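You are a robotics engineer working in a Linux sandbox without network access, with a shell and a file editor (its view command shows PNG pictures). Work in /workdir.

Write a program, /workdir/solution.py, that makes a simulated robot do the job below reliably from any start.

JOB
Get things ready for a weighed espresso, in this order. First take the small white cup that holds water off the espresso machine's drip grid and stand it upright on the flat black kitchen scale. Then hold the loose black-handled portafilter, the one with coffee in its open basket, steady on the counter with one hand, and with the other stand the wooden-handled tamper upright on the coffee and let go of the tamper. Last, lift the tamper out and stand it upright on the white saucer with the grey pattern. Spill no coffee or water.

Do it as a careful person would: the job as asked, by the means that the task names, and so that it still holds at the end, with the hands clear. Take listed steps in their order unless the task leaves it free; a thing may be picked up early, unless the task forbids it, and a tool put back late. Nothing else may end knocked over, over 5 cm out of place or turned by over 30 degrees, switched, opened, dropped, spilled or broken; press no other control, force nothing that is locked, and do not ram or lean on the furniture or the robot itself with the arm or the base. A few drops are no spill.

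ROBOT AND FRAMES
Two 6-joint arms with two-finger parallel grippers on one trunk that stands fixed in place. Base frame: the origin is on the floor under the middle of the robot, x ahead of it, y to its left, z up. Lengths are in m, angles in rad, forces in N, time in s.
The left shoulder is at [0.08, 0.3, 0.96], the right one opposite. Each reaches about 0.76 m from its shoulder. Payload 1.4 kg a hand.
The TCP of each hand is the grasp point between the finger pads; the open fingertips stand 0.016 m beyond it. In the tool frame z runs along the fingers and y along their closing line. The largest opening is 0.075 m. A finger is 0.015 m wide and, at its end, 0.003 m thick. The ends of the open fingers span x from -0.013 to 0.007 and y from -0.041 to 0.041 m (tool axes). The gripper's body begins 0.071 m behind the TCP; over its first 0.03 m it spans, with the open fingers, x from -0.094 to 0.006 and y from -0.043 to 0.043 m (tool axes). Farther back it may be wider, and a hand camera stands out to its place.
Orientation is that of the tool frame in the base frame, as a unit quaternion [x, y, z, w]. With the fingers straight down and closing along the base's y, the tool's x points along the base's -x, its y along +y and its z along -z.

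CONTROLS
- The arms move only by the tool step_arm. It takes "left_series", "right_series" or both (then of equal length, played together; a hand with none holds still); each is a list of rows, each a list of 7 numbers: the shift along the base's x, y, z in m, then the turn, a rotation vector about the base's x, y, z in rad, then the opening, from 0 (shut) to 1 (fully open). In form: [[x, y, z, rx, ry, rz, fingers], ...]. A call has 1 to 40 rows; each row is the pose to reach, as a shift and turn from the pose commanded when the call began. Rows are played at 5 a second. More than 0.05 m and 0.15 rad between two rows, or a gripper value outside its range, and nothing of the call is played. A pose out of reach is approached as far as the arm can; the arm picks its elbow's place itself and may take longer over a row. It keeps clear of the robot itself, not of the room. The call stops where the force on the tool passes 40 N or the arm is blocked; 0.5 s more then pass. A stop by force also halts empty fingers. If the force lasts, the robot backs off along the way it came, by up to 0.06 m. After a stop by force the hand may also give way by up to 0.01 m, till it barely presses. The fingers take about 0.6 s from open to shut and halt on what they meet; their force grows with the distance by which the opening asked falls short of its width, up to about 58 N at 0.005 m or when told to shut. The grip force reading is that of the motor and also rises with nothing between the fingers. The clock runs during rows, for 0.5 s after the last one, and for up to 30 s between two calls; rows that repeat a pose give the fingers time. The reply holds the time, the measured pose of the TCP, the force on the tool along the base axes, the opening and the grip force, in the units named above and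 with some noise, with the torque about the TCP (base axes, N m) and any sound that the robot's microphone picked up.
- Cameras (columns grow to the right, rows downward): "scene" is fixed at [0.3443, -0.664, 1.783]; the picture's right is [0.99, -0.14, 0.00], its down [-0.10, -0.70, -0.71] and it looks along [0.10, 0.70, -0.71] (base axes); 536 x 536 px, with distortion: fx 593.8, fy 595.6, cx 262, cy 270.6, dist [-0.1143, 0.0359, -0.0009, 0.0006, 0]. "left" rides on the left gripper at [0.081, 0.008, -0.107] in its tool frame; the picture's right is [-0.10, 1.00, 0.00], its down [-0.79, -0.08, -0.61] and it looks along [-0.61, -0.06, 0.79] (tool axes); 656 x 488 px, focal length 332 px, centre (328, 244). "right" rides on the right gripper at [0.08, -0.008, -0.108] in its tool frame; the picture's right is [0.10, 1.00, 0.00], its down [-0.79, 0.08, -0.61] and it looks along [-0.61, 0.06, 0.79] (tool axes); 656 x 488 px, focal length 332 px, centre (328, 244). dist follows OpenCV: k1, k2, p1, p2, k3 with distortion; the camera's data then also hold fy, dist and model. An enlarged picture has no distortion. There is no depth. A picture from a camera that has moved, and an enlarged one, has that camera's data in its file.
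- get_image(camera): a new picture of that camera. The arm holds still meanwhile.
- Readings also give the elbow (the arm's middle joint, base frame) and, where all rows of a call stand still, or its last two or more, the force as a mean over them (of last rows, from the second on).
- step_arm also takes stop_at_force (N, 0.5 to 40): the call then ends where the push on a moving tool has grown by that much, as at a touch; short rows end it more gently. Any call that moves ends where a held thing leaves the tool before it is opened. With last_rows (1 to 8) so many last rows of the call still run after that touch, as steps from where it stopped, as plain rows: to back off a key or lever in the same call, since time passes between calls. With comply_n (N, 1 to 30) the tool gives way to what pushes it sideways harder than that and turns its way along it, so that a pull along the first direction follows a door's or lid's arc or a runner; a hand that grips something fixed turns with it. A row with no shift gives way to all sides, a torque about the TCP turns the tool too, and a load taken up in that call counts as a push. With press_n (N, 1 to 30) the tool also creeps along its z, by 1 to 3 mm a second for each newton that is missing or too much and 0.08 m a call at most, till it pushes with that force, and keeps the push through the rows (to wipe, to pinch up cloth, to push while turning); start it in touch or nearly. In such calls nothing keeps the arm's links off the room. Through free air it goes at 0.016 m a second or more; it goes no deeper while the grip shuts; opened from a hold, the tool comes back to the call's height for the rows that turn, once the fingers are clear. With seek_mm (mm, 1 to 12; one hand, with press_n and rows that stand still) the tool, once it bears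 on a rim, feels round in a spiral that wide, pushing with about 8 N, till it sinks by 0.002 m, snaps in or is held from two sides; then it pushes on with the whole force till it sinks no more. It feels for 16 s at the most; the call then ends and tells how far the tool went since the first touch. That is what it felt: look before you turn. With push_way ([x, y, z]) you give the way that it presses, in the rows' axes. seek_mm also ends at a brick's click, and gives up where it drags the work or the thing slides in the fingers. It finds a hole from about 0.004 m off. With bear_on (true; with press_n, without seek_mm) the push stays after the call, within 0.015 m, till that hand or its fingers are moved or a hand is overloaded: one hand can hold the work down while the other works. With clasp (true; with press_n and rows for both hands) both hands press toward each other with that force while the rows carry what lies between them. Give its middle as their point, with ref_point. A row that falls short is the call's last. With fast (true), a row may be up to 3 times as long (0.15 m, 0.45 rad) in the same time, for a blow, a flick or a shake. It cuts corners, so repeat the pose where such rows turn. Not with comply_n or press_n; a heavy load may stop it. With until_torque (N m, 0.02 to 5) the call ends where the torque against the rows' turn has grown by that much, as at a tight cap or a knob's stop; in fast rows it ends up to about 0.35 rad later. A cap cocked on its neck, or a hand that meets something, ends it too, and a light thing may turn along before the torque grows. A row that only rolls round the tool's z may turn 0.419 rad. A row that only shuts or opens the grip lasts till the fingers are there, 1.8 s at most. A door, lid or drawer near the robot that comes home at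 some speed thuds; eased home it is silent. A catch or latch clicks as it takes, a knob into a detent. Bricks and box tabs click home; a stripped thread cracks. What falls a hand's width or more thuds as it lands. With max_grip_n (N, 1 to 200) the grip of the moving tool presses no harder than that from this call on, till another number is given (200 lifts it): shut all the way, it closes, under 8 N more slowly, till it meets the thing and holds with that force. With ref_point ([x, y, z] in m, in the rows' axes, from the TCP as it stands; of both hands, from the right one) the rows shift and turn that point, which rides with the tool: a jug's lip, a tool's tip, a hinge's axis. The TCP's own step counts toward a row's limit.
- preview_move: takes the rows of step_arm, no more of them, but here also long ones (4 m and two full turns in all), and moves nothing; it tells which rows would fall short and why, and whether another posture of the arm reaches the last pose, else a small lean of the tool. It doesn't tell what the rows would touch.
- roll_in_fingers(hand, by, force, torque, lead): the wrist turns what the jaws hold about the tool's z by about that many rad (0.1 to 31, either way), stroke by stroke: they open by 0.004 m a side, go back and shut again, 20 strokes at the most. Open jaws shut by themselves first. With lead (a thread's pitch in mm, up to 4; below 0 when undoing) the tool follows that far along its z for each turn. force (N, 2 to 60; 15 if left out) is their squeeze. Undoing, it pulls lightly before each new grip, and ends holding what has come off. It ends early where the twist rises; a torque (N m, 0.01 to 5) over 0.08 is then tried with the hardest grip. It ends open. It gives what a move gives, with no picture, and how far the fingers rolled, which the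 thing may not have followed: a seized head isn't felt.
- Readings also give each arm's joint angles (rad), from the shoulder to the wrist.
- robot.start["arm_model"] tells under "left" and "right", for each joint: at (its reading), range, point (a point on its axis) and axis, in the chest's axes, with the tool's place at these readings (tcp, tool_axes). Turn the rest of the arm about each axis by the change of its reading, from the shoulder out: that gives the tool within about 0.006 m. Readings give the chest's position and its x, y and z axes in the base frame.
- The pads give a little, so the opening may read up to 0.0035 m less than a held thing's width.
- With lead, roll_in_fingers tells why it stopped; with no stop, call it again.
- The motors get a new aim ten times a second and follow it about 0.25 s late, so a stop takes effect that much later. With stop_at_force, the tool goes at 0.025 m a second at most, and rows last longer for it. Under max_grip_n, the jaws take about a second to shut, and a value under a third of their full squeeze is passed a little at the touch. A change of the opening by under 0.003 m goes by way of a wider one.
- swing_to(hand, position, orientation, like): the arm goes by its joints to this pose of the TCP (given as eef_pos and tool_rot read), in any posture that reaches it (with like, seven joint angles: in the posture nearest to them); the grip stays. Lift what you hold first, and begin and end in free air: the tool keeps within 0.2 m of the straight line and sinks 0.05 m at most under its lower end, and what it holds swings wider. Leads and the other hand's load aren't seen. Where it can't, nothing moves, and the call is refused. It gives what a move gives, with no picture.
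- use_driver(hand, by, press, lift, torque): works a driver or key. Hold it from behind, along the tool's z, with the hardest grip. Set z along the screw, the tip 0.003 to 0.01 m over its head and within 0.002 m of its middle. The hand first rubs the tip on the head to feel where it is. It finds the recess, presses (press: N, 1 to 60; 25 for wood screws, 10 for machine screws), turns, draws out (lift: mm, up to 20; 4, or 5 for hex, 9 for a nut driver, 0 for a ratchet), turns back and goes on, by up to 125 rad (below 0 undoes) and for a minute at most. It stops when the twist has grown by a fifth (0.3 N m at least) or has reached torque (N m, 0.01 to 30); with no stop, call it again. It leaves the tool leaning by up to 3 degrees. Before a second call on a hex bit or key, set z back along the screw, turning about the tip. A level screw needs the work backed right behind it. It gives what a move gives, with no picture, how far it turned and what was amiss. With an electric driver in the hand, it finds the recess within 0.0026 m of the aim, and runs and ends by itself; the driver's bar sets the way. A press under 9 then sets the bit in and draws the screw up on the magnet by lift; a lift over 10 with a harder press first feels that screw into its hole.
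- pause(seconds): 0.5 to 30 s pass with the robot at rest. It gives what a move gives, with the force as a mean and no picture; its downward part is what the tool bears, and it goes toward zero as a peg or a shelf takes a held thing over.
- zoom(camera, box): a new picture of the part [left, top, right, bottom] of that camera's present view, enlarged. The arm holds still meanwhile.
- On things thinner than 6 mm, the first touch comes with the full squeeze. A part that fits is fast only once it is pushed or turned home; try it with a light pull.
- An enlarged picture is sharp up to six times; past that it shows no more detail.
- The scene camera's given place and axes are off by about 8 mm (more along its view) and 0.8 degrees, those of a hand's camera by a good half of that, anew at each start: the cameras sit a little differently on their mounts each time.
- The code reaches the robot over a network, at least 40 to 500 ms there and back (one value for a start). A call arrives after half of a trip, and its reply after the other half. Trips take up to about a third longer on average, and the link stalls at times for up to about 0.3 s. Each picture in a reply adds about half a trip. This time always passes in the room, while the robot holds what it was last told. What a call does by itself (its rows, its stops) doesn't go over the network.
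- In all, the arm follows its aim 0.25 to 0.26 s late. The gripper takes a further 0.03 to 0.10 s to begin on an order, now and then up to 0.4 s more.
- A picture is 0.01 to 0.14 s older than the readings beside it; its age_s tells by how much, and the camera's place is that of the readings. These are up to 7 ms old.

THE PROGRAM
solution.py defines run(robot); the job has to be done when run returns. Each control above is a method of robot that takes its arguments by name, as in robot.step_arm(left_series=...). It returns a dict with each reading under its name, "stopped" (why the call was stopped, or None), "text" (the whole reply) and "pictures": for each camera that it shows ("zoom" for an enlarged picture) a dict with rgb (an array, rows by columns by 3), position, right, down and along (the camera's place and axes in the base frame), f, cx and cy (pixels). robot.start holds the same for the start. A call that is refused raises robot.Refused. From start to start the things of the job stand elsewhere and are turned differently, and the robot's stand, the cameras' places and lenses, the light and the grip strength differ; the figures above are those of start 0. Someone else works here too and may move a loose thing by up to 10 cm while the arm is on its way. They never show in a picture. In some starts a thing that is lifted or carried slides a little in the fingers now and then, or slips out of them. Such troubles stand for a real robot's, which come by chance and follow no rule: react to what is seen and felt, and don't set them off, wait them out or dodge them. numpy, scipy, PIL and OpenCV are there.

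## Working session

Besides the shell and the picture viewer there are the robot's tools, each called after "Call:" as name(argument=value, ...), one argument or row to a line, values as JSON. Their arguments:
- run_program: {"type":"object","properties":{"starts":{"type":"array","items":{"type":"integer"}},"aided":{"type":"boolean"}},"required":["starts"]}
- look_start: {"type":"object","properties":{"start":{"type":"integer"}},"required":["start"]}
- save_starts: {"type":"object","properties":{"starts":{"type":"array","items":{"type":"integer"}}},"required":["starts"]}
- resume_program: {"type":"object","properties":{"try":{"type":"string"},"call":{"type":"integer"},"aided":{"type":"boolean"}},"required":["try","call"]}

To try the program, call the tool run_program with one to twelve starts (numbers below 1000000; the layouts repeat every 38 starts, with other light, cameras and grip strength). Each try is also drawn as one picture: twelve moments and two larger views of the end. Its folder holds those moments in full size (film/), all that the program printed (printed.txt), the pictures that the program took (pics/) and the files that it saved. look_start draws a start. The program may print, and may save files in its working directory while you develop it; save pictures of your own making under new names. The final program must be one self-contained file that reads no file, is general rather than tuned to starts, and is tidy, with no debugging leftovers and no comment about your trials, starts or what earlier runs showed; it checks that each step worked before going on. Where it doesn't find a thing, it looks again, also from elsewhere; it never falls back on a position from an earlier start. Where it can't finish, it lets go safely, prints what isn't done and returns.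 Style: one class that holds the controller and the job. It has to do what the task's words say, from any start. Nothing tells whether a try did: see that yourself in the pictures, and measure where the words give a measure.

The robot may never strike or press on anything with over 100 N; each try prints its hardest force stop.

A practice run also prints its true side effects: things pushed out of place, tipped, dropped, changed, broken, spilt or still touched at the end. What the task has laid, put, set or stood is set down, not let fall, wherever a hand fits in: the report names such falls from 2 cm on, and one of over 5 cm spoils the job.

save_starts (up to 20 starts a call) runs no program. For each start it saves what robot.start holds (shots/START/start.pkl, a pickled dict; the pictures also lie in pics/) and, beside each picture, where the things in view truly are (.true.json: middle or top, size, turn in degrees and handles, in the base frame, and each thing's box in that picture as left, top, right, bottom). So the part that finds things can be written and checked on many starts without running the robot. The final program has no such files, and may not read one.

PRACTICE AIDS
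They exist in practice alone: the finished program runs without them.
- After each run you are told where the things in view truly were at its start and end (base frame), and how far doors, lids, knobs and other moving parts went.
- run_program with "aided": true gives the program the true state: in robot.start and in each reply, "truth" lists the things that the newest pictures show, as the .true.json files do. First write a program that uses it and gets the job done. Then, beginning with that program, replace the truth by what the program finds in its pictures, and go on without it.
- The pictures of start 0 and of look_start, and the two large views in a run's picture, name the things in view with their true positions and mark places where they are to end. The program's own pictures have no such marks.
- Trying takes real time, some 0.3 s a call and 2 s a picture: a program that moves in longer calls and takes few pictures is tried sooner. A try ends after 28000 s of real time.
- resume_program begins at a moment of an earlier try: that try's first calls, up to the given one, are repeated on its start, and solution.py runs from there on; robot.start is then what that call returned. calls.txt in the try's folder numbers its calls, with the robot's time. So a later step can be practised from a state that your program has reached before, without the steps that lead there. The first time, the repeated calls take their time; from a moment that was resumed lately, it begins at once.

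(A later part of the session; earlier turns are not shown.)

```bash
cd /workdir; wc -l dev/*.py; cat dev/job.py
```

```text
   458 dev/core.py
    84 dev/debug.py
     4 dev/ed.py
   160 dev/geo.py
   609 dev/job.py
    31 dev/kin.py
    56 dev/lib.py
     8 dev/main_aided.py
    47 dev/mock.py
    17 dev/offline.py
    14 dev/ortho.py
    11 dev/rec.py
   227 dev/see.py
    59 dev/things.py
    10 dev/truth.py
   121 dev/vis.py
  1916 total
from core import *
from contextlib import suppress
from itertools import product

PITCHES, SWINGS = np.arange(-10, 76, 2.5) * DEG, np.arange(-75, 76, 15) * DEG
LOOKOUTS = (0, 60), (0, 30), (-.45, 30), (-.45, 60), (.4, 60), (.3, 35)
MIDDLE = np.arange(-.2, .21, .04), np.array([-150, -120, -90, -65, 65, 90, 120, 150, 180]) * DEG
ENOUGH, AMPLE, NEAR = .012, .025, .06
SEATS = {'scale': vec(.018, 0, .018), 'saucer': vec(0, 0, .005), 'portafilter': vec(0, 0, -.009)}


def handle_grips():
    """Poses of the tool on the portafilter's handle, in its frame, and what speaks against each."""
    far, slant, lean, flip = grid((.05, .056, .075, .09, .105, .12), np.arange(-40, 41, 20) * DEG, np.arange(40, 141, 10) * DEG, (1, -1))
    along = unit(vec(1, 0, -.227))
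    y = turn(slant[:, None] * along) @ Y
    z = along * np.cos(lean)[:, None] + np.cross(y, along) * np.sin(lean)[:, None]
    rots = np.stack([np.cross(y, z) * flip[:, None], y * flip[:, None], z], -1)
    places = vec(far, 0, -.0152 - .227 * far) - rots @ THINGS['portafilter'].seat
    rim = ((.035 * heading(np.arange(-40, 41, 10) * DEG) - places[:, None]) @ rots)[..., 0].min(1)
    keep = (far > .07) | (rim > .009)
    return places[keep], rots[keep], .007 * abs(slant[keep])


def leaning(merit):
    """The merit of each pitch where the cup may be set down with the hand pitched up to two steps more."""
    return np.max([np.roll(merit, -steps, -1) - .003 * steps for steps in range(3)], 0)


def jointly(a, b):
    """The merit of two moves with one grip: mostly that of the worse one."""
    return np.minimum(a, b) + .1 * (a + b)


class Job(Core):

    # Planning

    def room(self, hand, places, rots, shifts, **options):
        """The least clearance over some shifts of each pose, as far as it matters."""
        gaps = np.full(places[..., 0].size, AMPLE)
        for shift in shifts:
            keep = gaps > -.01
            gaps[keep] = np.minimum(gaps[keep], self.clearance(hand, (places + shift).reshape(-1, 3)[keep], rots.reshape(-1, 3, 3)[keep], **options))
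        return gaps.reshape(places.shape[:-1])

    def way_up(self, name, rots):
        back, up = THINGS[name].lift
        return up * Z - back * heading(bearing(rots[..., 2]))

    def grips(self, hand, name, feet, skip=(), more=()):
        """For a turned thing standing at each of some places: the tool's poses and their merit by place, yaw and pitch."""
        model = THINGS[name]
        rots = aim(bearing(feet - shoulder(hand))[..., None, None] + SWINGS[:, None], PITCHES)
        places = feet[..., None, None, :] + model.grip * Z - rots @ model.seat
        places -= rots[..., 2] * np.clip((ENOUGH - self.joints(hand, places, rots)[1]) / 3, 0, model.slack)[..., None]
        gaps = self.room(hand, places, rots, [0, -.05 * rots[..., 2], self.way_up(name, rots)], skip=[name, *skip], more=more, width=OPENING, alone=True)
        return places, rots, gaps - .001 * abs(SWINGS)[:, None] - .002 * abs(PITCHES - .9)

    def grips_now(self, hand, name):
        """The same for the place where the thing stands, with the other hand if that is holding something."""
        place, rot = self.pose(name)
        foot = place + THINGS[name].grip * (rot[:, 2] - Z)
        places, rots, merits = self.grips(hand, name, foot, more=self.spheres(OTHER[hand]) if self.opening[OTHER[hand]] < 1 else ())
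        if name == 'cup':
            ear = np.arccos(heading(bearing(rots[..., 2])) @ rot[:, 0]) / DEG
            merits = np.minimum(merits, np.interp(ear, (50, 100, 130, 155), (AMPLE, ENOUGH + .003, .003, AMPLE)))
        return places, rots, merits

    def free_spots(self, name, more=()):
        """Places on the counter and on the front of the drip grid where a turned thing can stand with room round it."""
        machine = self.pose('machine')[0]
        spots = vec(*grid(machine[0] + np.arange(-.425, -.2, .035), np.arange(-.7, .7, .05)), COUNTER)
        spots = spots[np.min([distance(solid, spots + .012 * Z) for solid in [*self.solids([name]), *more]], 0) > .06]
        if name == 'cup':
            spots = np.r_[spots, machine + vec(-.057, np.arange(.14, .23, .02), .1)]
        return spots

    def plan_leg(self, name, ends, more=(), aside=False):
        """The next carry toward a goal: the hand, the merit of each pitch at the carry's end, and that end or None for the goal.

        ends gives for each hand the merit of each pitch at the goal; more is what will stand in the way of the last carry.
        With aside, the thing first has to leave its place."""
        here = self.pose(name)[0]
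        starts = {hand: self.grips_now(hand, name)[2].max(0) for hand in SIDE if self.opening[hand] == 1}
        options = [(np.minimum(self.grips(hand, name, here, more=more)[2].max(0), ends[hand]), hand, None) for hand in ends if hand in starts and not aside]
        if max([np.minimum(end, starts[hand]).max() for end, hand, _ in options], default=0) < ENOUGH:
            spots = self.free_spots(name, more)
            onward = np.max([np.minimum(self.grips(hand, name, spots, more=more)[2], ends[hand]).max((1, 2)) for hand in ends], 0)
            for spot, rest in zip(spots[onward > 0], onward[onward > 0]):
                for hand in starts:
                    if starts[hand].max() > -.01:
                        options.append((np.minimum(self.grips(hand, name, spot)[2].max(0), rest), hand, spot))

        def worth(end, hand, spot):
            return jointly(starts[hand], end).max() - (0 if spot is None else .006 + .02 * norm(spot - here) + .1 * (spot[2] - COUNTER))

        best = max(options, key=lambda option: worth(*option), default=None)
        if not best or np.minimum(starts[best[1]], best[0]).max() < -.008:
            raise Trouble(f'no hand can take the {name} where it has to go')
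        self.log('plan', name, *best[1:], '%.4f' % np.minimum(starts[best[1]], best[0]).max(), 'pitch %d' % (PITCHES[jointly(starts[best[1]], best[0]).argmax()] / DEG))
        return best[1], best[0], best[2]

    def handle_room(self, hand, place, rot, skip=(), more=()):
        """The tool's poses on the handle of the portafilter at a pose, and their merit."""
        places, rots, flaws = handle_grips()
        places, rots = place + places @ rot.T, rot @ rots
        more = [*posed(THINGS['portafilter'].solids[:1], place, rot), *more]
        return places, rots, self.room(hand, places, rots, [0, -.05 * rots[..., 2]], skip=['portafilter', *skip], more=more, width=OPENING, alone=True) - flaws

    def plan_hold(self, place, rot):
        """The best way to hold the portafilter at a pose and bring the tamper in with the other hand."""
        plans, own = [SimpleNamespace(merit=-1)], posed(THINGS['portafilter'].solids, place, rot)
        for hand, other in OTHER.items():
            places, rots, merits = self.handle_room(hand, place, rot, ['tamper'], [rod(place, place + .12 * Z, .03)])
            if merits.max() < 0:
                continue
            tables = [self.grips(other, 'tamper', foot, ['portafilter'], own) for foot in (place + SEATS['portafilter'], self.pose('tamper')[0])]
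            bodies = [balls(other, inverse(other, tcp[merit > 0], axes[merit > 0])[0], OPENING) for tcp, axes, merit in tables]
            for i in np.argsort(-merits)[:20]:
                centres, radii = balls(hand, inverse(hand, places[i], rots[i])[0], .04)
                tamp, pick = [np.minimum(merit, merits[i]) for _, _, merit in tables]
                for merit, (_, _, alone), (theirs, sizes) in zip((tamp, pick), tables, bodies):
                    gaps = (norm(theirs[:, :, None] - centres) - radii - sizes[:, None]).min((1, 2), initial=1)
                    merit[alone > 0] = np.minimum(merit[alone > 0], gaps - .012)
                tamp[:, PITCHES < .6] = -1
                plans.append(SimpleNamespace(merit=max(np.minimum(tamp.max(0), pick.max(0)).max(), tamp.max() - .009), hand=hand, grip=i, shift=None,
                                             ends={other: tamp.max(0)}, body=[(c, None, None, r + .012) for c, r in zip(centres, radii)]))
        return max(plans, key=lambda plan: plan.merit)

    def shifts(self, place, rot, skip=()):
        """Each hand's best grips, near the basket and far from it, for carrying the portafilter to a pose.

        Gives their merit, the hand, the grip and the tool's poses at both ends."""
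        options, far, up = [], handle_grips()[0][:, 0], THINGS['portafilter'].lift[1] * Z
        points = place + skin(THINGS['portafilter'].solids) @ rot.T
        space = min(distance(solid, points).min() for solid in self.solids(['portafilter', *skip])) + .004
        for hand in SIDE:
            (starts, frames, first), (ends, rots, last) = (self.handle_room(hand, *pose, skip) for pose in (self.pose('portafilter'), (place, rot)))
            merits = np.minimum(first, last).clip(max=space)
            merits += np.interp(far, (NEAR, .07, .12), (.006, 0, -.005)) * (merits > 0)
            best = [np.where(kind, merits, -1).argmax() for kind in (far < NEAR, far > NEAR)]
            options += [(merits[i], hand, i, (starts[i] + up, frames[i]), (ends[i] + up, rots[i])) for i in best]
        return sorted(options, key=lambda option: -option[0])

    def sweep(self, option, skip=()):
        """The solids that the portafilter passes through in such a carry, or None if it has no clear way."""
        _, hand, grip, start, end = option
        place, rot = among(handle_grips(), grip)
        solids = posed(THINGS['portafilter'].solids, -place @ rot, rot.T)
        chain = self.route(hand, start, end, ('portafilter', skin(solids)), width=.022, alone=True, skip=skip)
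        return chain and [solid for a, b in zip(chain, chain[1:]) for pose in zip(*between(a, b, np.linspace(0, 1, 4))) for solid in posed(solids, *pose)]

    def plan_regrip(self, place, rot):
        """The merit of a pose of the portafilter for taking it near the basket, where it can be lifted over things."""
        near = handle_grips()[0][:, 0] < NEAR
        return SimpleNamespace(merit=max(self.handle_room(hand, place, rot)[2][near].max() for hand in SIDE), body=[])

    def plan_shift(self, judge, region, skip=()):
        """The best plan that judge makes for a pose in a region, with the carry that brings the portafilter there, or None.

        The things in skip may be put aside first."""
        (place, rot), (x, y, yaw) = self.pose('portafilter'), grid(np.arange(.38, .53, .035), *region)
        places, rots = vec(x, y, place[2]), turn(yaw[:, None] * Z)
        points = places[:, None] + skin(THINGS['portafilter'].solids) @ np.swapaxes(rots, 1, 2)
        free = np.min([distance(solid, points).min(1) for solid in self.solids(['portafilter', *skip])], 0) > .025
        free &= (points[..., 0].min(1) > self.front() + .015) & (stride((place, rot), (places, rots)) > .05)
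        costs = .02 * norm(places - place) + .002 * norm(rotvec(rots @ rot.T))
        best, worth, tries = None, -1, 0
        for k in np.argsort(costs):
            least = max(.008, worth + costs[k])
            if not free[k] or tries > (8 if best else 24) or least > AMPLE - .004:
                continue
            options = [option for option in self.shifts(places[k], rots[k], skip) if option[0] + .004 > least]
            plan = options and judge(places[k], rots[k])
            for option in options if plan and plan.merit > least else []:
                swept, tries = self.sweep(option, skip), tries + 1
                if swept:
                    best, worth = plan, min(option[0] + .004, plan.merit) - costs[k]
                    plan.shift, plan.blocked, plan.body = (*option[1:3], places[k], rots[k]), bool(skip), plan.body + swept
                    self.log('turn', skip, *option[1:3], places[k], '%d' % (yaw[k] / DEG), 'shift %.3f hold %.3f' % (option[0], plan.merit), tries)
                    break
        return best

    def plan_tamp(self):
        """A plan for holding the portafilter where it lies or, if both hands have no room there, for shifting it."""
        place, rot = self.pose('portafilter')
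        plan = self.plan_hold(place, rot)
        self.log('hold %.3f' % plan.merit)
        if plan.merit < (.003 if self.trail else .007):
            plan = self.plan_shift(self.plan_hold, MIDDLE) or self.plan_shift(self.plan_hold, MIDDLE, ['tamper']) or plan
        if plan.merit < 0:
            plan = self.plan_shift(self.plan_regrip, (place[1] + np.arange(-.08, .09, .04), bearing(rot[:, 0]) + np.arange(-1, 1.1, .5)))
        if not plan:
            raise Trouble('both hands have no room at the portafilter')
        return plan

    def plan_return(self, place, rot):
        """The best carry of the portafilter to a pose or close to it, or None."""
        nudges = [(0, 0, 0), *product((-.014, .014), (-.014, .014), (-.15, .15))]
        poses = [(place + (x, y, 0) - .045 * yaw * rot[:, 1], turn(yaw * Z) @ rot) for x, y, yaw in nudges]
        options = [(option[0] + .006 * (k == 0), option, pose) for k, pose in enumerate(poses) for option in self.shifts(*pose) if option[0] > -.005]
        for _, option, pose in sorted(options, key=lambda option: -option[0])[:12]:
            if self.sweep(option):
                self.log('back', option[:3], pose[0] - place)
                return *option[1:3], *pose
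        return None

    # Looking round

    def see(self, camera, *names):
        view = self.view(camera)
        return [self.look(view, name) for name in names]

    def confirm(self, name, *cameras):
        """Makes sure of a thing's place with the first camera that shows it; if none does, searches round about. Gives the first view."""
        views = []
        for camera in cameras:
            views.append(self.view(camera))
            if self.look(views[-1], name):
                return views[0]
        if not any(self.look(view, name, True) for view in views):
            raise Trouble(f'the {name} is not to be seen')
        return views[0]

    def orient(self, views, name):
        """Turns the estimate of the cup or the portafilter to where views show its handle. Gives how plainly they do."""
        model, (place, rot), turns = THINGS[name], self.pose(name), np.arange(0, 360, 2) * DEG
        for view in views:
            self.correct(view)
        scores = sum(contrast(view, model.handle, vec(*place, bearing(rot[:, 0]) + turns), model.gap).clip(0) ** 2 for view in views)
        self.log('orient', name, '%.2f %.2f %d' % (scores[0], scores.max(), scores.argmax() * 2))
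        if scores.max() > .4 + scores[np.cos(turns) > .98].max():
            self.put(name, place, turn(bearing(np.exp(10 * scores) @ heading(turns)) * Z) @ rot, .01)
< truncated lines 253-325 >
            if step == 2 and over.any():
                self.doubt(name, .003, .003, 0, 0, 0, .5)
            found = self.see(hand, name)[0]
            places, rots, merits = options()
            if not found and not step or norm(self.pose(name)[0] - before) > .025 or merits[grip] < -.014:
                raise Trouble(f'the {name} is not where it was')
            miss = (places[grip] - self.pose(hand)[0]) @ rots[grip]
            self.log('miss', miss * 1e3)
            if not offset.any() and (not found or (abs(miss) < (.004, .002, .004)).all()):
                break
        self.fingers(hand, 0, model.force)
        self.doubt(name, .002, .002, .001, .02, .02, .05)
        self.show('taken')
        if not self.gripping(hand, name):
            raise Trouble(f'the {hand} hand missed the {name}')

    def gripping(self, hand, name):
        return THINGS[name].width[0] < self.width(hand) < THINGS[name].width[1]

    def lift(self, hand, name):
        self.held[hand] = name
        self.origin = place, rot = self.pose(hand)
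        self.move(hand, place + self.way_up(name, rot), pace=.005, within=.004)
        self.mind(hand)
        self.show('lifted')

    def mind(self, hand, *marks):
        """Checks that a hand still has its load, and how it sits there now."""
        if not self.gripping(hand, self.held[hand]):
            raise Trouble(f'the {self.held[hand]} has slipped')
        return self.see(hand, self.held[hand], *marks)

    def pick(self, hand, name, end):
        def options():
            places, rots, merits = self.grips_now(hand, name)
            return places, rots, jointly(merits, end)
        self.take(hand, name, options)
        self.lift(hand, name)

    def touch_down(self, hand, height):
        """Lowers the load by about a height and on, till what is under it takes its weight and the hand sinks no more."""
        for _ in range(12):
            way, (tcp, rot) = np.clip(height, .003, .03) + .005, self.pose(hand)
            self.follow(hand, [(tcp, rot), (tcp - way * Z, rot)], .003, bear=False)
            gone = tcp[2] - self.pose(hand)[0][2]
            height -= gone
            self.show('down %.4f of %.4f' % (gone, way))
            if gone < way - .003:
                return

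    def let_go(self, hand):
        """Opens a hand, draws it back and sees where its load stands."""
        name, self.held[hand] = self.held[hand], None
        if name and self.gripping(hand, name):
            self.doubt(name, .003, .003, .003, .03, .03, .05)
        elif name:
            place, rot = self.pose(name)
            self.put(name, np.r_[place[:2], self.surface(name)], rot, .03)
            self.doubt(name, 0, 0, .02, .08, .08, 0)
        self.fingers(hand, OPENING)
        tcp, rot = self.pose(hand)
        self.move(hand, tcp - .055 * rot[:, 2], within=.006)
        if name:
            self.confirm(name, hand, 'scene')
        self.show('stood')

    # Carrying

    def carrying(self, hand, place, yaw, lean=0):
        """The tool's pose that brings the thing it holds to a place, level, with its closing line at that yaw."""
        (tcp, rot), (foot, axes) = self.pose(hand), self.pose(self.held[hand])
        change = turn(np.cross(axes[:, 2], Z))
        change = turn(lean * heading(yaw)) @ turn((yaw - bearing(change @ rot[:, 1])) * Z) @ change
        return place + change @ (tcp - foot), change @ rot

    def carry(self, hand, goal):
        """Carries a load to the pose goal(), stopping now and then to see how it sits."""
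        for _ in range(8):
            chain, rest = self.way(hand, goal()), .2
            for k, (a, b) in enumerate(zip(chain, chain[1:])):
                if stride(a, b) > rest + .03:
                    chain = chain[:k + 1] + [*zip(*between(a, b, [max(rest, 0) / stride(a, b)]))]
                    break
                rest -= stride(a, b)
            self.follow(hand, chain, .014)
            self.mind(hand)
            if stride(self.pose(hand), goal()) < .025:
                return
        raise Trouble(f'the {self.held[hand]} does not get there')

    def set_ways(self, hand, targets):
        """For each of some places: the merit of standing the held thing there, and the yaw and lean that this takes."""
        name = self.held[hand]
        pitch = abs(PITCHES + np.arcsin(self.pose(hand)[1][:, 2] @ self.pose(name)[1][:, 2])).argmin()
        _, rots, merits = self.grips(hand, name, targets, more=self.spheres(OTHER[hand]) if self.opening[OTHER[hand]] < 1 else ())
        merits = merits[..., pitch:pitch + (4 if name == 'cup' else 1)]
        merits = merits - .003 * np.arange(merits.shape[-1])
        best = [np.unravel_index(merit.argmax(), merit.shape) for merit in merits]
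        return merits.max((1, 2)), [(bearing(rot[swing, 0, :, 1]), PITCHES[steps] - PITCHES[0]) for rot, (swing, steps) in zip(rots, best)]

    def bring(self, hand, target, height, support=None, lean=0):
        """Carries a turned thing to above target(), looking at its support on the way. Gives the yaw and lean at which it goes down."""
        for _ in range(3):
            planned = target()
            (merit,), (way,) = self.set_ways(hand, planned[None])
            way = way[0], way[1] + lean
            self.log('bring', np.array(way) / DEG, '%.4f' % merit)
            if merit < -.008:
                break
            if support:
                self.carry(hand, lambda: self.stand_off(hand, *self.carrying(hand, planned + height * Z, *way)))
                self.confirm(support, hand, 'scene', OTHER[hand])
            if norm(target() - planned) < .025:
                self.carry(hand, lambda: self.carrying(hand, target() + height * Z, *way))
                return way
        raise Trouble(f'the {hand} hand has no room to set the {self.held[hand]} down')

    def lower(self, hand, target, way, *marks):
        """Sets the load down at target() and lets go."""
        for _ in range(3):
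            self.move(hand, *self.carrying(hand, target() + .009 * Z, *way), pace=.005, within=.0025)
            self.mind(hand, *marks)
            miss = self.pose(self.held[hand])[0] - target()
            if norm(miss[:2]) < .004:
                break
        self.touch_down(hand, miss[2])
        self.let_go(hand)

    def stand(self, hand, spot):
        self.lower(hand, lambda: spot, self.bring(hand, lambda: spot, .02))

    def on(self, support):
        place, rot = self.pose(support)
        return place + rot @ SEATS[support]

    def relocate(self, name, support):
        """Stands a turned thing on its support, by way of other places where one grip doesn't serve."""
        for _ in range(4):
            if norm(self.pose(name)[0] - self.on(support)) < (.035 if name == 'cup' else .014):
                return
            self.inspect(name)
            ends = {hand: self.grips(hand, name, self.on(support))[2].max(0) for hand in SIDE}
            hand, end, spot = self.plan_leg(name, {hand: leaning(merit) for hand, merit in ends.items()} if name == 'cup' else ends)
            if self.opening[OTHER[hand]] == 1:
                self.park(OTHER[hand])
            self.pick(hand, name, end)
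            if self.opening[OTHER[hand]] < 1:
                self.let_go(OTHER[hand])
                self.park(OTHER[hand])
            if spot is None:
                self.lower(hand, lambda: self.on(support), self.bring(hand, lambda: self.on(support), .025, support), support)
            else:
                self.stand(hand, spot)
        raise Trouble(f'the {name} does not stand on the {support}')

    # The portafilter

    def grasp_handle(self, hand, grip):
        def options():
            places, rots, merits = self.handle_room(hand, *self.pose('portafilter'))
            if stride(self.pose('portafilter'), planned) > .04:
                raise Trouble('the portafilter is not where it was')
            return places[[grip]], rots[[grip]], merits[[grip]]
        planned = self.pose('portafilter')
        self.park(OTHER[hand])
        self.take(hand, 'portafilter', options)

    def lay(self, hand, place, rot):
        """Carries the portafilter to a pose and sets it down. The hand keeps its slant: the counter sets a drooping basket right."""
        def goal(height):
            (tcp, axes), (middle, frame), (origin, slant) = self.pose(hand), self.pose('portafilter'), self.origin
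            slant = turn((bearing(rot[:, 0]) - bearing(frame[:, 0]) + bearing(axes[:, 1]) - bearing(slant[:, 1])) * Z) @ slant
            tcp = np.r_[(place + slant @ axes.T @ (tcp - middle))[:2], origin[2] + height]
            short = np.clip((.004 - self.joints(hand, tcp, slant)[1]) / 3, 0, .012)
            return tcp - short * heading(bearing(tcp - shoulder(hand))), slant
        self.carry(hand, lambda: goal(THINGS['portafilter'].lift[1]))
        self.move(hand, *goal(.008), pace=.005)
        self.mind(hand)
        self.touch_down(hand, self.pose(hand)[0][2] - self.origin[0][2])
        self.let_go(hand)

    def shift(self, hand, grip, place, rot):
        self.grasp_handle(hand, grip)
        self.trail.append(self.pose('portafilter'))
        self.lift(hand, 'portafilter')
        self.lay(hand, place, rot)

    def tamp(self):
        for _ in range(6):
            plan = self.plan_tamp()
            if plan.shift and not plan.blocked:
                self.shift(*plan.shift)
                continue
            hand, end, spot = self.plan_leg('tamper', plan.ends, plan.body, bool(plan.shift))
            if spot is None:
                break
            self.park(OTHER[hand])
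            self.pick(hand, 'tamper', end)
            self.stand(hand, spot)
        if plan.shift or spot is not None:
            raise Trouble('the tamper stands in the way')
        self.grasp_handle(plan.hand, plan.grip)
        self.pick(hand, 'tamper', end)
        self.insert(hand, self.bring(hand, lambda: self.on('portafilter'), .036, 'portafilter', -10 * DEG)[0])
        self.let_go(hand)
        if not self.seated():
            raise Trouble('the tamper does not stand on the coffee')

    def seated(self):
        """Whether the tamper stands upright in the basket, well below its rim."""
        (foot, axes), (middle, frame) = self.pose('tamper'), self.pose('portafilter')
        self.log('REL', (foot - middle) * 1e3, (self.true('tamper')[0] - self.true('portafilter')[0]) * 1e3 if self.tap.T else '')
        return norm((foot - middle)[:2]) < .006 and (foot - middle)[2] < -.005 and axes[:, 2] @ frame[:, 2] > np.cos(6 * DEG)

    def insert(self, hand, yaw):
        """Dips the near edge of the tamper's base into the basket, draws it against the wall and lets it down level."""
        def over(ahead, height, lean):
            return self.carrying(hand, self.pose('portafilter')[0] + ahead * heading(yaw - np.pi / 2) + height * Z, yaw, lean * DEG)

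        for _ in range(4):
            for height in .015, .01, .01, .01, .01:
                self.move(hand, *over(.005, height, -10), pace=.005, within=.002)
                seen = all(self.mind(hand, 'portafilter'))
                miss = self.pose(hand)[0] - over(.005, .01, -10)[0]
                if seen and norm(miss[:2]) < .0025 and miss[2] < .004:
                    break
            self.follow(hand, [self.pose(hand), over(.005, -.002, -10), over(-.004, -.005, -10), over(-.003, -.011, 0), over(0, -.011, 0)], .0025)
            self.show('in')
            self.touch_down(hand, 0)
            if all(self.mind(hand, 'portafilter')) and self.seated():
                return
            self.move(hand, self.pose(hand)[0] + .02 * Z, pace=.004)
        raise Trouble('the tamper does not go into the basket')

    def put_back(self):
        """Returns the portafilter to where it lay at first, if need be by way of the place where it lay next."""
        for _ in range(4):
            ends = [place + np.outer((0, .09), rot[:, 0]) for place, rot in (self.pose('portafilter'), *self.trail[:1])]
            self.log('off', ends[0] - ends[-1])
            if norm(ends[0] - ends[-1]).max() < .038 and norm(np.diff(ends[0] - ends[-1], axis=0)) < .033:
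                return
            shift = self.plan_return(*self.trail[0]) or self.trail[1:] and self.plan_return(*self.trail[1])
            if not shift:
                break
            self.shift(*shift)
        raise Trouble('no hand can put the portafilter back')

    # The job

    def surface(self, name):
        """The height at which a thing comes to stand where it is."""
        place = self.pose(name)[0]
        for support, height in ('machine', .1), ('scale', .018), ('saucer', .005), ('portafilter', -.009):
            if support != name and distance(posed(THINGS[support].solids, *self.pose(support))[0], np.r_[place[:2], COUNTER + .01]) < 0:
                return self.pose(support)[0][2] + height
        return COUNTER + THINGS[name].height * (name == 'portafilter')

    def put_down(self, hand):
        """Sets a load down at a good place near by."""
        name = self.held[hand]
        if name == 'portafilter':
            return self.lay(hand, *self.trail[-1])
        spots = self.free_spots(name)
        merits = np.minimum(self.set_ways(hand, spots)[0], ENOUGH) - .03 * norm(spots - self.pose(name)[0])
        self.stand(hand, spots[merits.argmax()])

    def free_hands(self):
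        for hand in sorted(SIDE, key=lambda hand: not self.held[hand]):
            if self.held[hand] and self.gripping(hand, self.held[hand]):
                with suppress(Trouble):
                    self.put_down(hand)
            name = self.held[hand]
            if name and self.gripping(hand, name):
                self.touch_down(hand, self.pose(name)[0][2] - self.surface(name))
            if self.opening[hand] < 1:
                with suppress(Trouble):
                    self.let_go(hand)

    def work(self):
        self.trail = []
        steps = [('standing the cup on the scale', lambda: self.relocate('cup', 'scale')),
                 ('standing the tamper on the coffee', self.tamp),
                 ('standing the tamper on the saucer', lambda: self.relocate('tamper', 'saucer')),
                 ('putting the portafilter back', self.put_back)]
        failures, lost = 0, True
        while steps and failures < 4:
            try:
                if lost:
                    self.free_hands()
                    self.survey(max(0, failures - 1))
                steps[0][1]()
                steps, failures, lost = steps[1:], 0, False
            except (Trouble, self.robot.Refused) as trouble:
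                print(f'Trouble with {steps[0][0]}: {trouble}.')
                self.log('TROUBLE', trouble)
                failures, lost = failures + 1, True
        self.free_hands()
        for hand in SIDE:
            with suppress(Trouble):
                self.park(hand)
        for what, _ in steps:
            print(f'Not done: {what}.')
```

```bash
cd /workdir; sed -n 250,328p dev/job.py
```

```text
        for outward, pitch in LOOKOUTS[first:] + LOOKOUTS[:first]:
            for hand in SIDE:
                self.park(hand, outward, pitch * DEG)
            views = [self.view(camera) for camera in CAMERAS]
            for name in list(missing):
                if self.locate(views, name, missing[name]) and (name != 'portafilter' or self.orient(views, name) > .85):
                    del missing[name]
            if not missing:
                return
        raise Trouble(f'the {min(missing)} is not to be found')

    def inspect(self, name):
        """Looks from close by at a thing that seems to be at the end of the arms' reach."""
        place = self.pose(name)[0] + THINGS[name].grip * Z
        hand = min(SIDE, key=lambda hand: norm(place - shoulder(hand)))
        if norm(place - shoulder(hand)) > .7 and self.grips_now(hand, name)[2].max() < ENOUGH / 2:
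            rot = aim(bearing(place - shoulder(hand)), 12 * DEG)
            self.travel(hand, *self.stand_off(hand, place - .02 * rot[:, 2], rot))
            self.confirm(name, hand, 'scene')
            self.see(hand, 'machine')

    # Taking hold and letting go

    def stand_off(self, hand, place, rot):
        """A pose short of the given one from which the hand's camera sees what lies there, past any load."""
        if self.held[hand]:
            ahead = heading(bearing(rot[:, 1]) - np.pi / 2)
            side = np.cross(Z, ahead) * np.sign(np.cross(Z, ahead) @ (self.pose(hand)[0] - place) + 1e-9)
            steps = np.array([(.05, .06), (.05, -.06), (.08, .04), (.08, -.04), (.08, 0), (.04, 0), (0, 0)]) @ [-ahead, side]
        else:
            steps = np.array([(.1, .03), (.08, .03), (.08, 0), (.06, .02), (.05, 0)]) @ [-rot[:, 2], Z]
        gaps = self.clearance(hand, place + steps, np.broadcast_to(rot, (len(steps), 3, 3)), self.load(hand))
        return place + steps[np.minimum(gaps, ENOUGH).argmax()], rot

    def take(self, hand, name, options):
        """Closes in on a thing, looking as it goes, and grips it. options() gives the tool's poses at the thing and their merit."""
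        model, grip = THINGS[name], None
        for looks in range(5):
            places, rots, merits = options()
            grip = grip if looks and merits[grip] > merits.max() - .003 else np.unravel_index(merits.argmax(), merits.shape)
            self.log('take', name, hand, grip, '%.4f' % merits[grip])
            if merits[grip] < -.01 or looks == 4:
                raise Trouble(f'the {hand} hand has no room to take the {name}')
            goal = self.stand_off(hand, places[grip], rots[grip])
            if looks and stride(self.pose(hand), goal) < .045:
                break
            self.travel(hand, *goal)
            view = self.confirm(name, hand, 'scene')
            if name != 'tamper':
                self.orient([view], name)
        if self.pose(name)[0][2] > COUNTER + .09:
            self.see(hand, 'machine')
        ahead = rots[grip][:, 2]
        # An ear that is in a finger's way is met at its top and pushed round, so that the finger can't get caught in it.
        over = .014 * Z * (name == 'cup' and -.9 < heading(bearing(ahead)) @ self.pose(name)[1][:, 0] < .55)
        for step, offset in enumerate([over - .06 * ahead, over - .03 * ahead, over, *np.zeros((3, 3))]):
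            before = self.pose(name)[0]
            self.move(hand, places[grip] + offset, rots[grip], within=.002 - offset @ ahead / 20)
            if step == 2 and over.any():
                self.doubt(name, .003, .003, 0, 0, 0, .5)
            found = self.see(hand, name)[0]
            places, rots, merits = options()
            if not found and not step or norm(self.pose(name)[0] - before) > .025 or merits[grip] < -.014:
                raise Trouble(f'the {name} is not where it was')
            miss = (places[grip] - self.pose(hand)[0]) @ rots[grip]
            self.log('miss', miss * 1e3)
            if not offset.any() and (not found or (abs(miss) < (.004, .002, .004)).all()):
                break
        self.fingers(hand, 0, model.force)
        self.doubt(name, .002, .002, .001, .02, .02, .05)
        self.show('taken')
        if not self.gripping(hand, name):
            raise Trouble(f'the {hand} hand missed the {name}')

    def gripping(self, hand, name):
        return THINGS[name].width[0] < self.width(hand) < THINGS[name].width[1]

    def lift(self, hand, name):
        self.held[hand] = name
```

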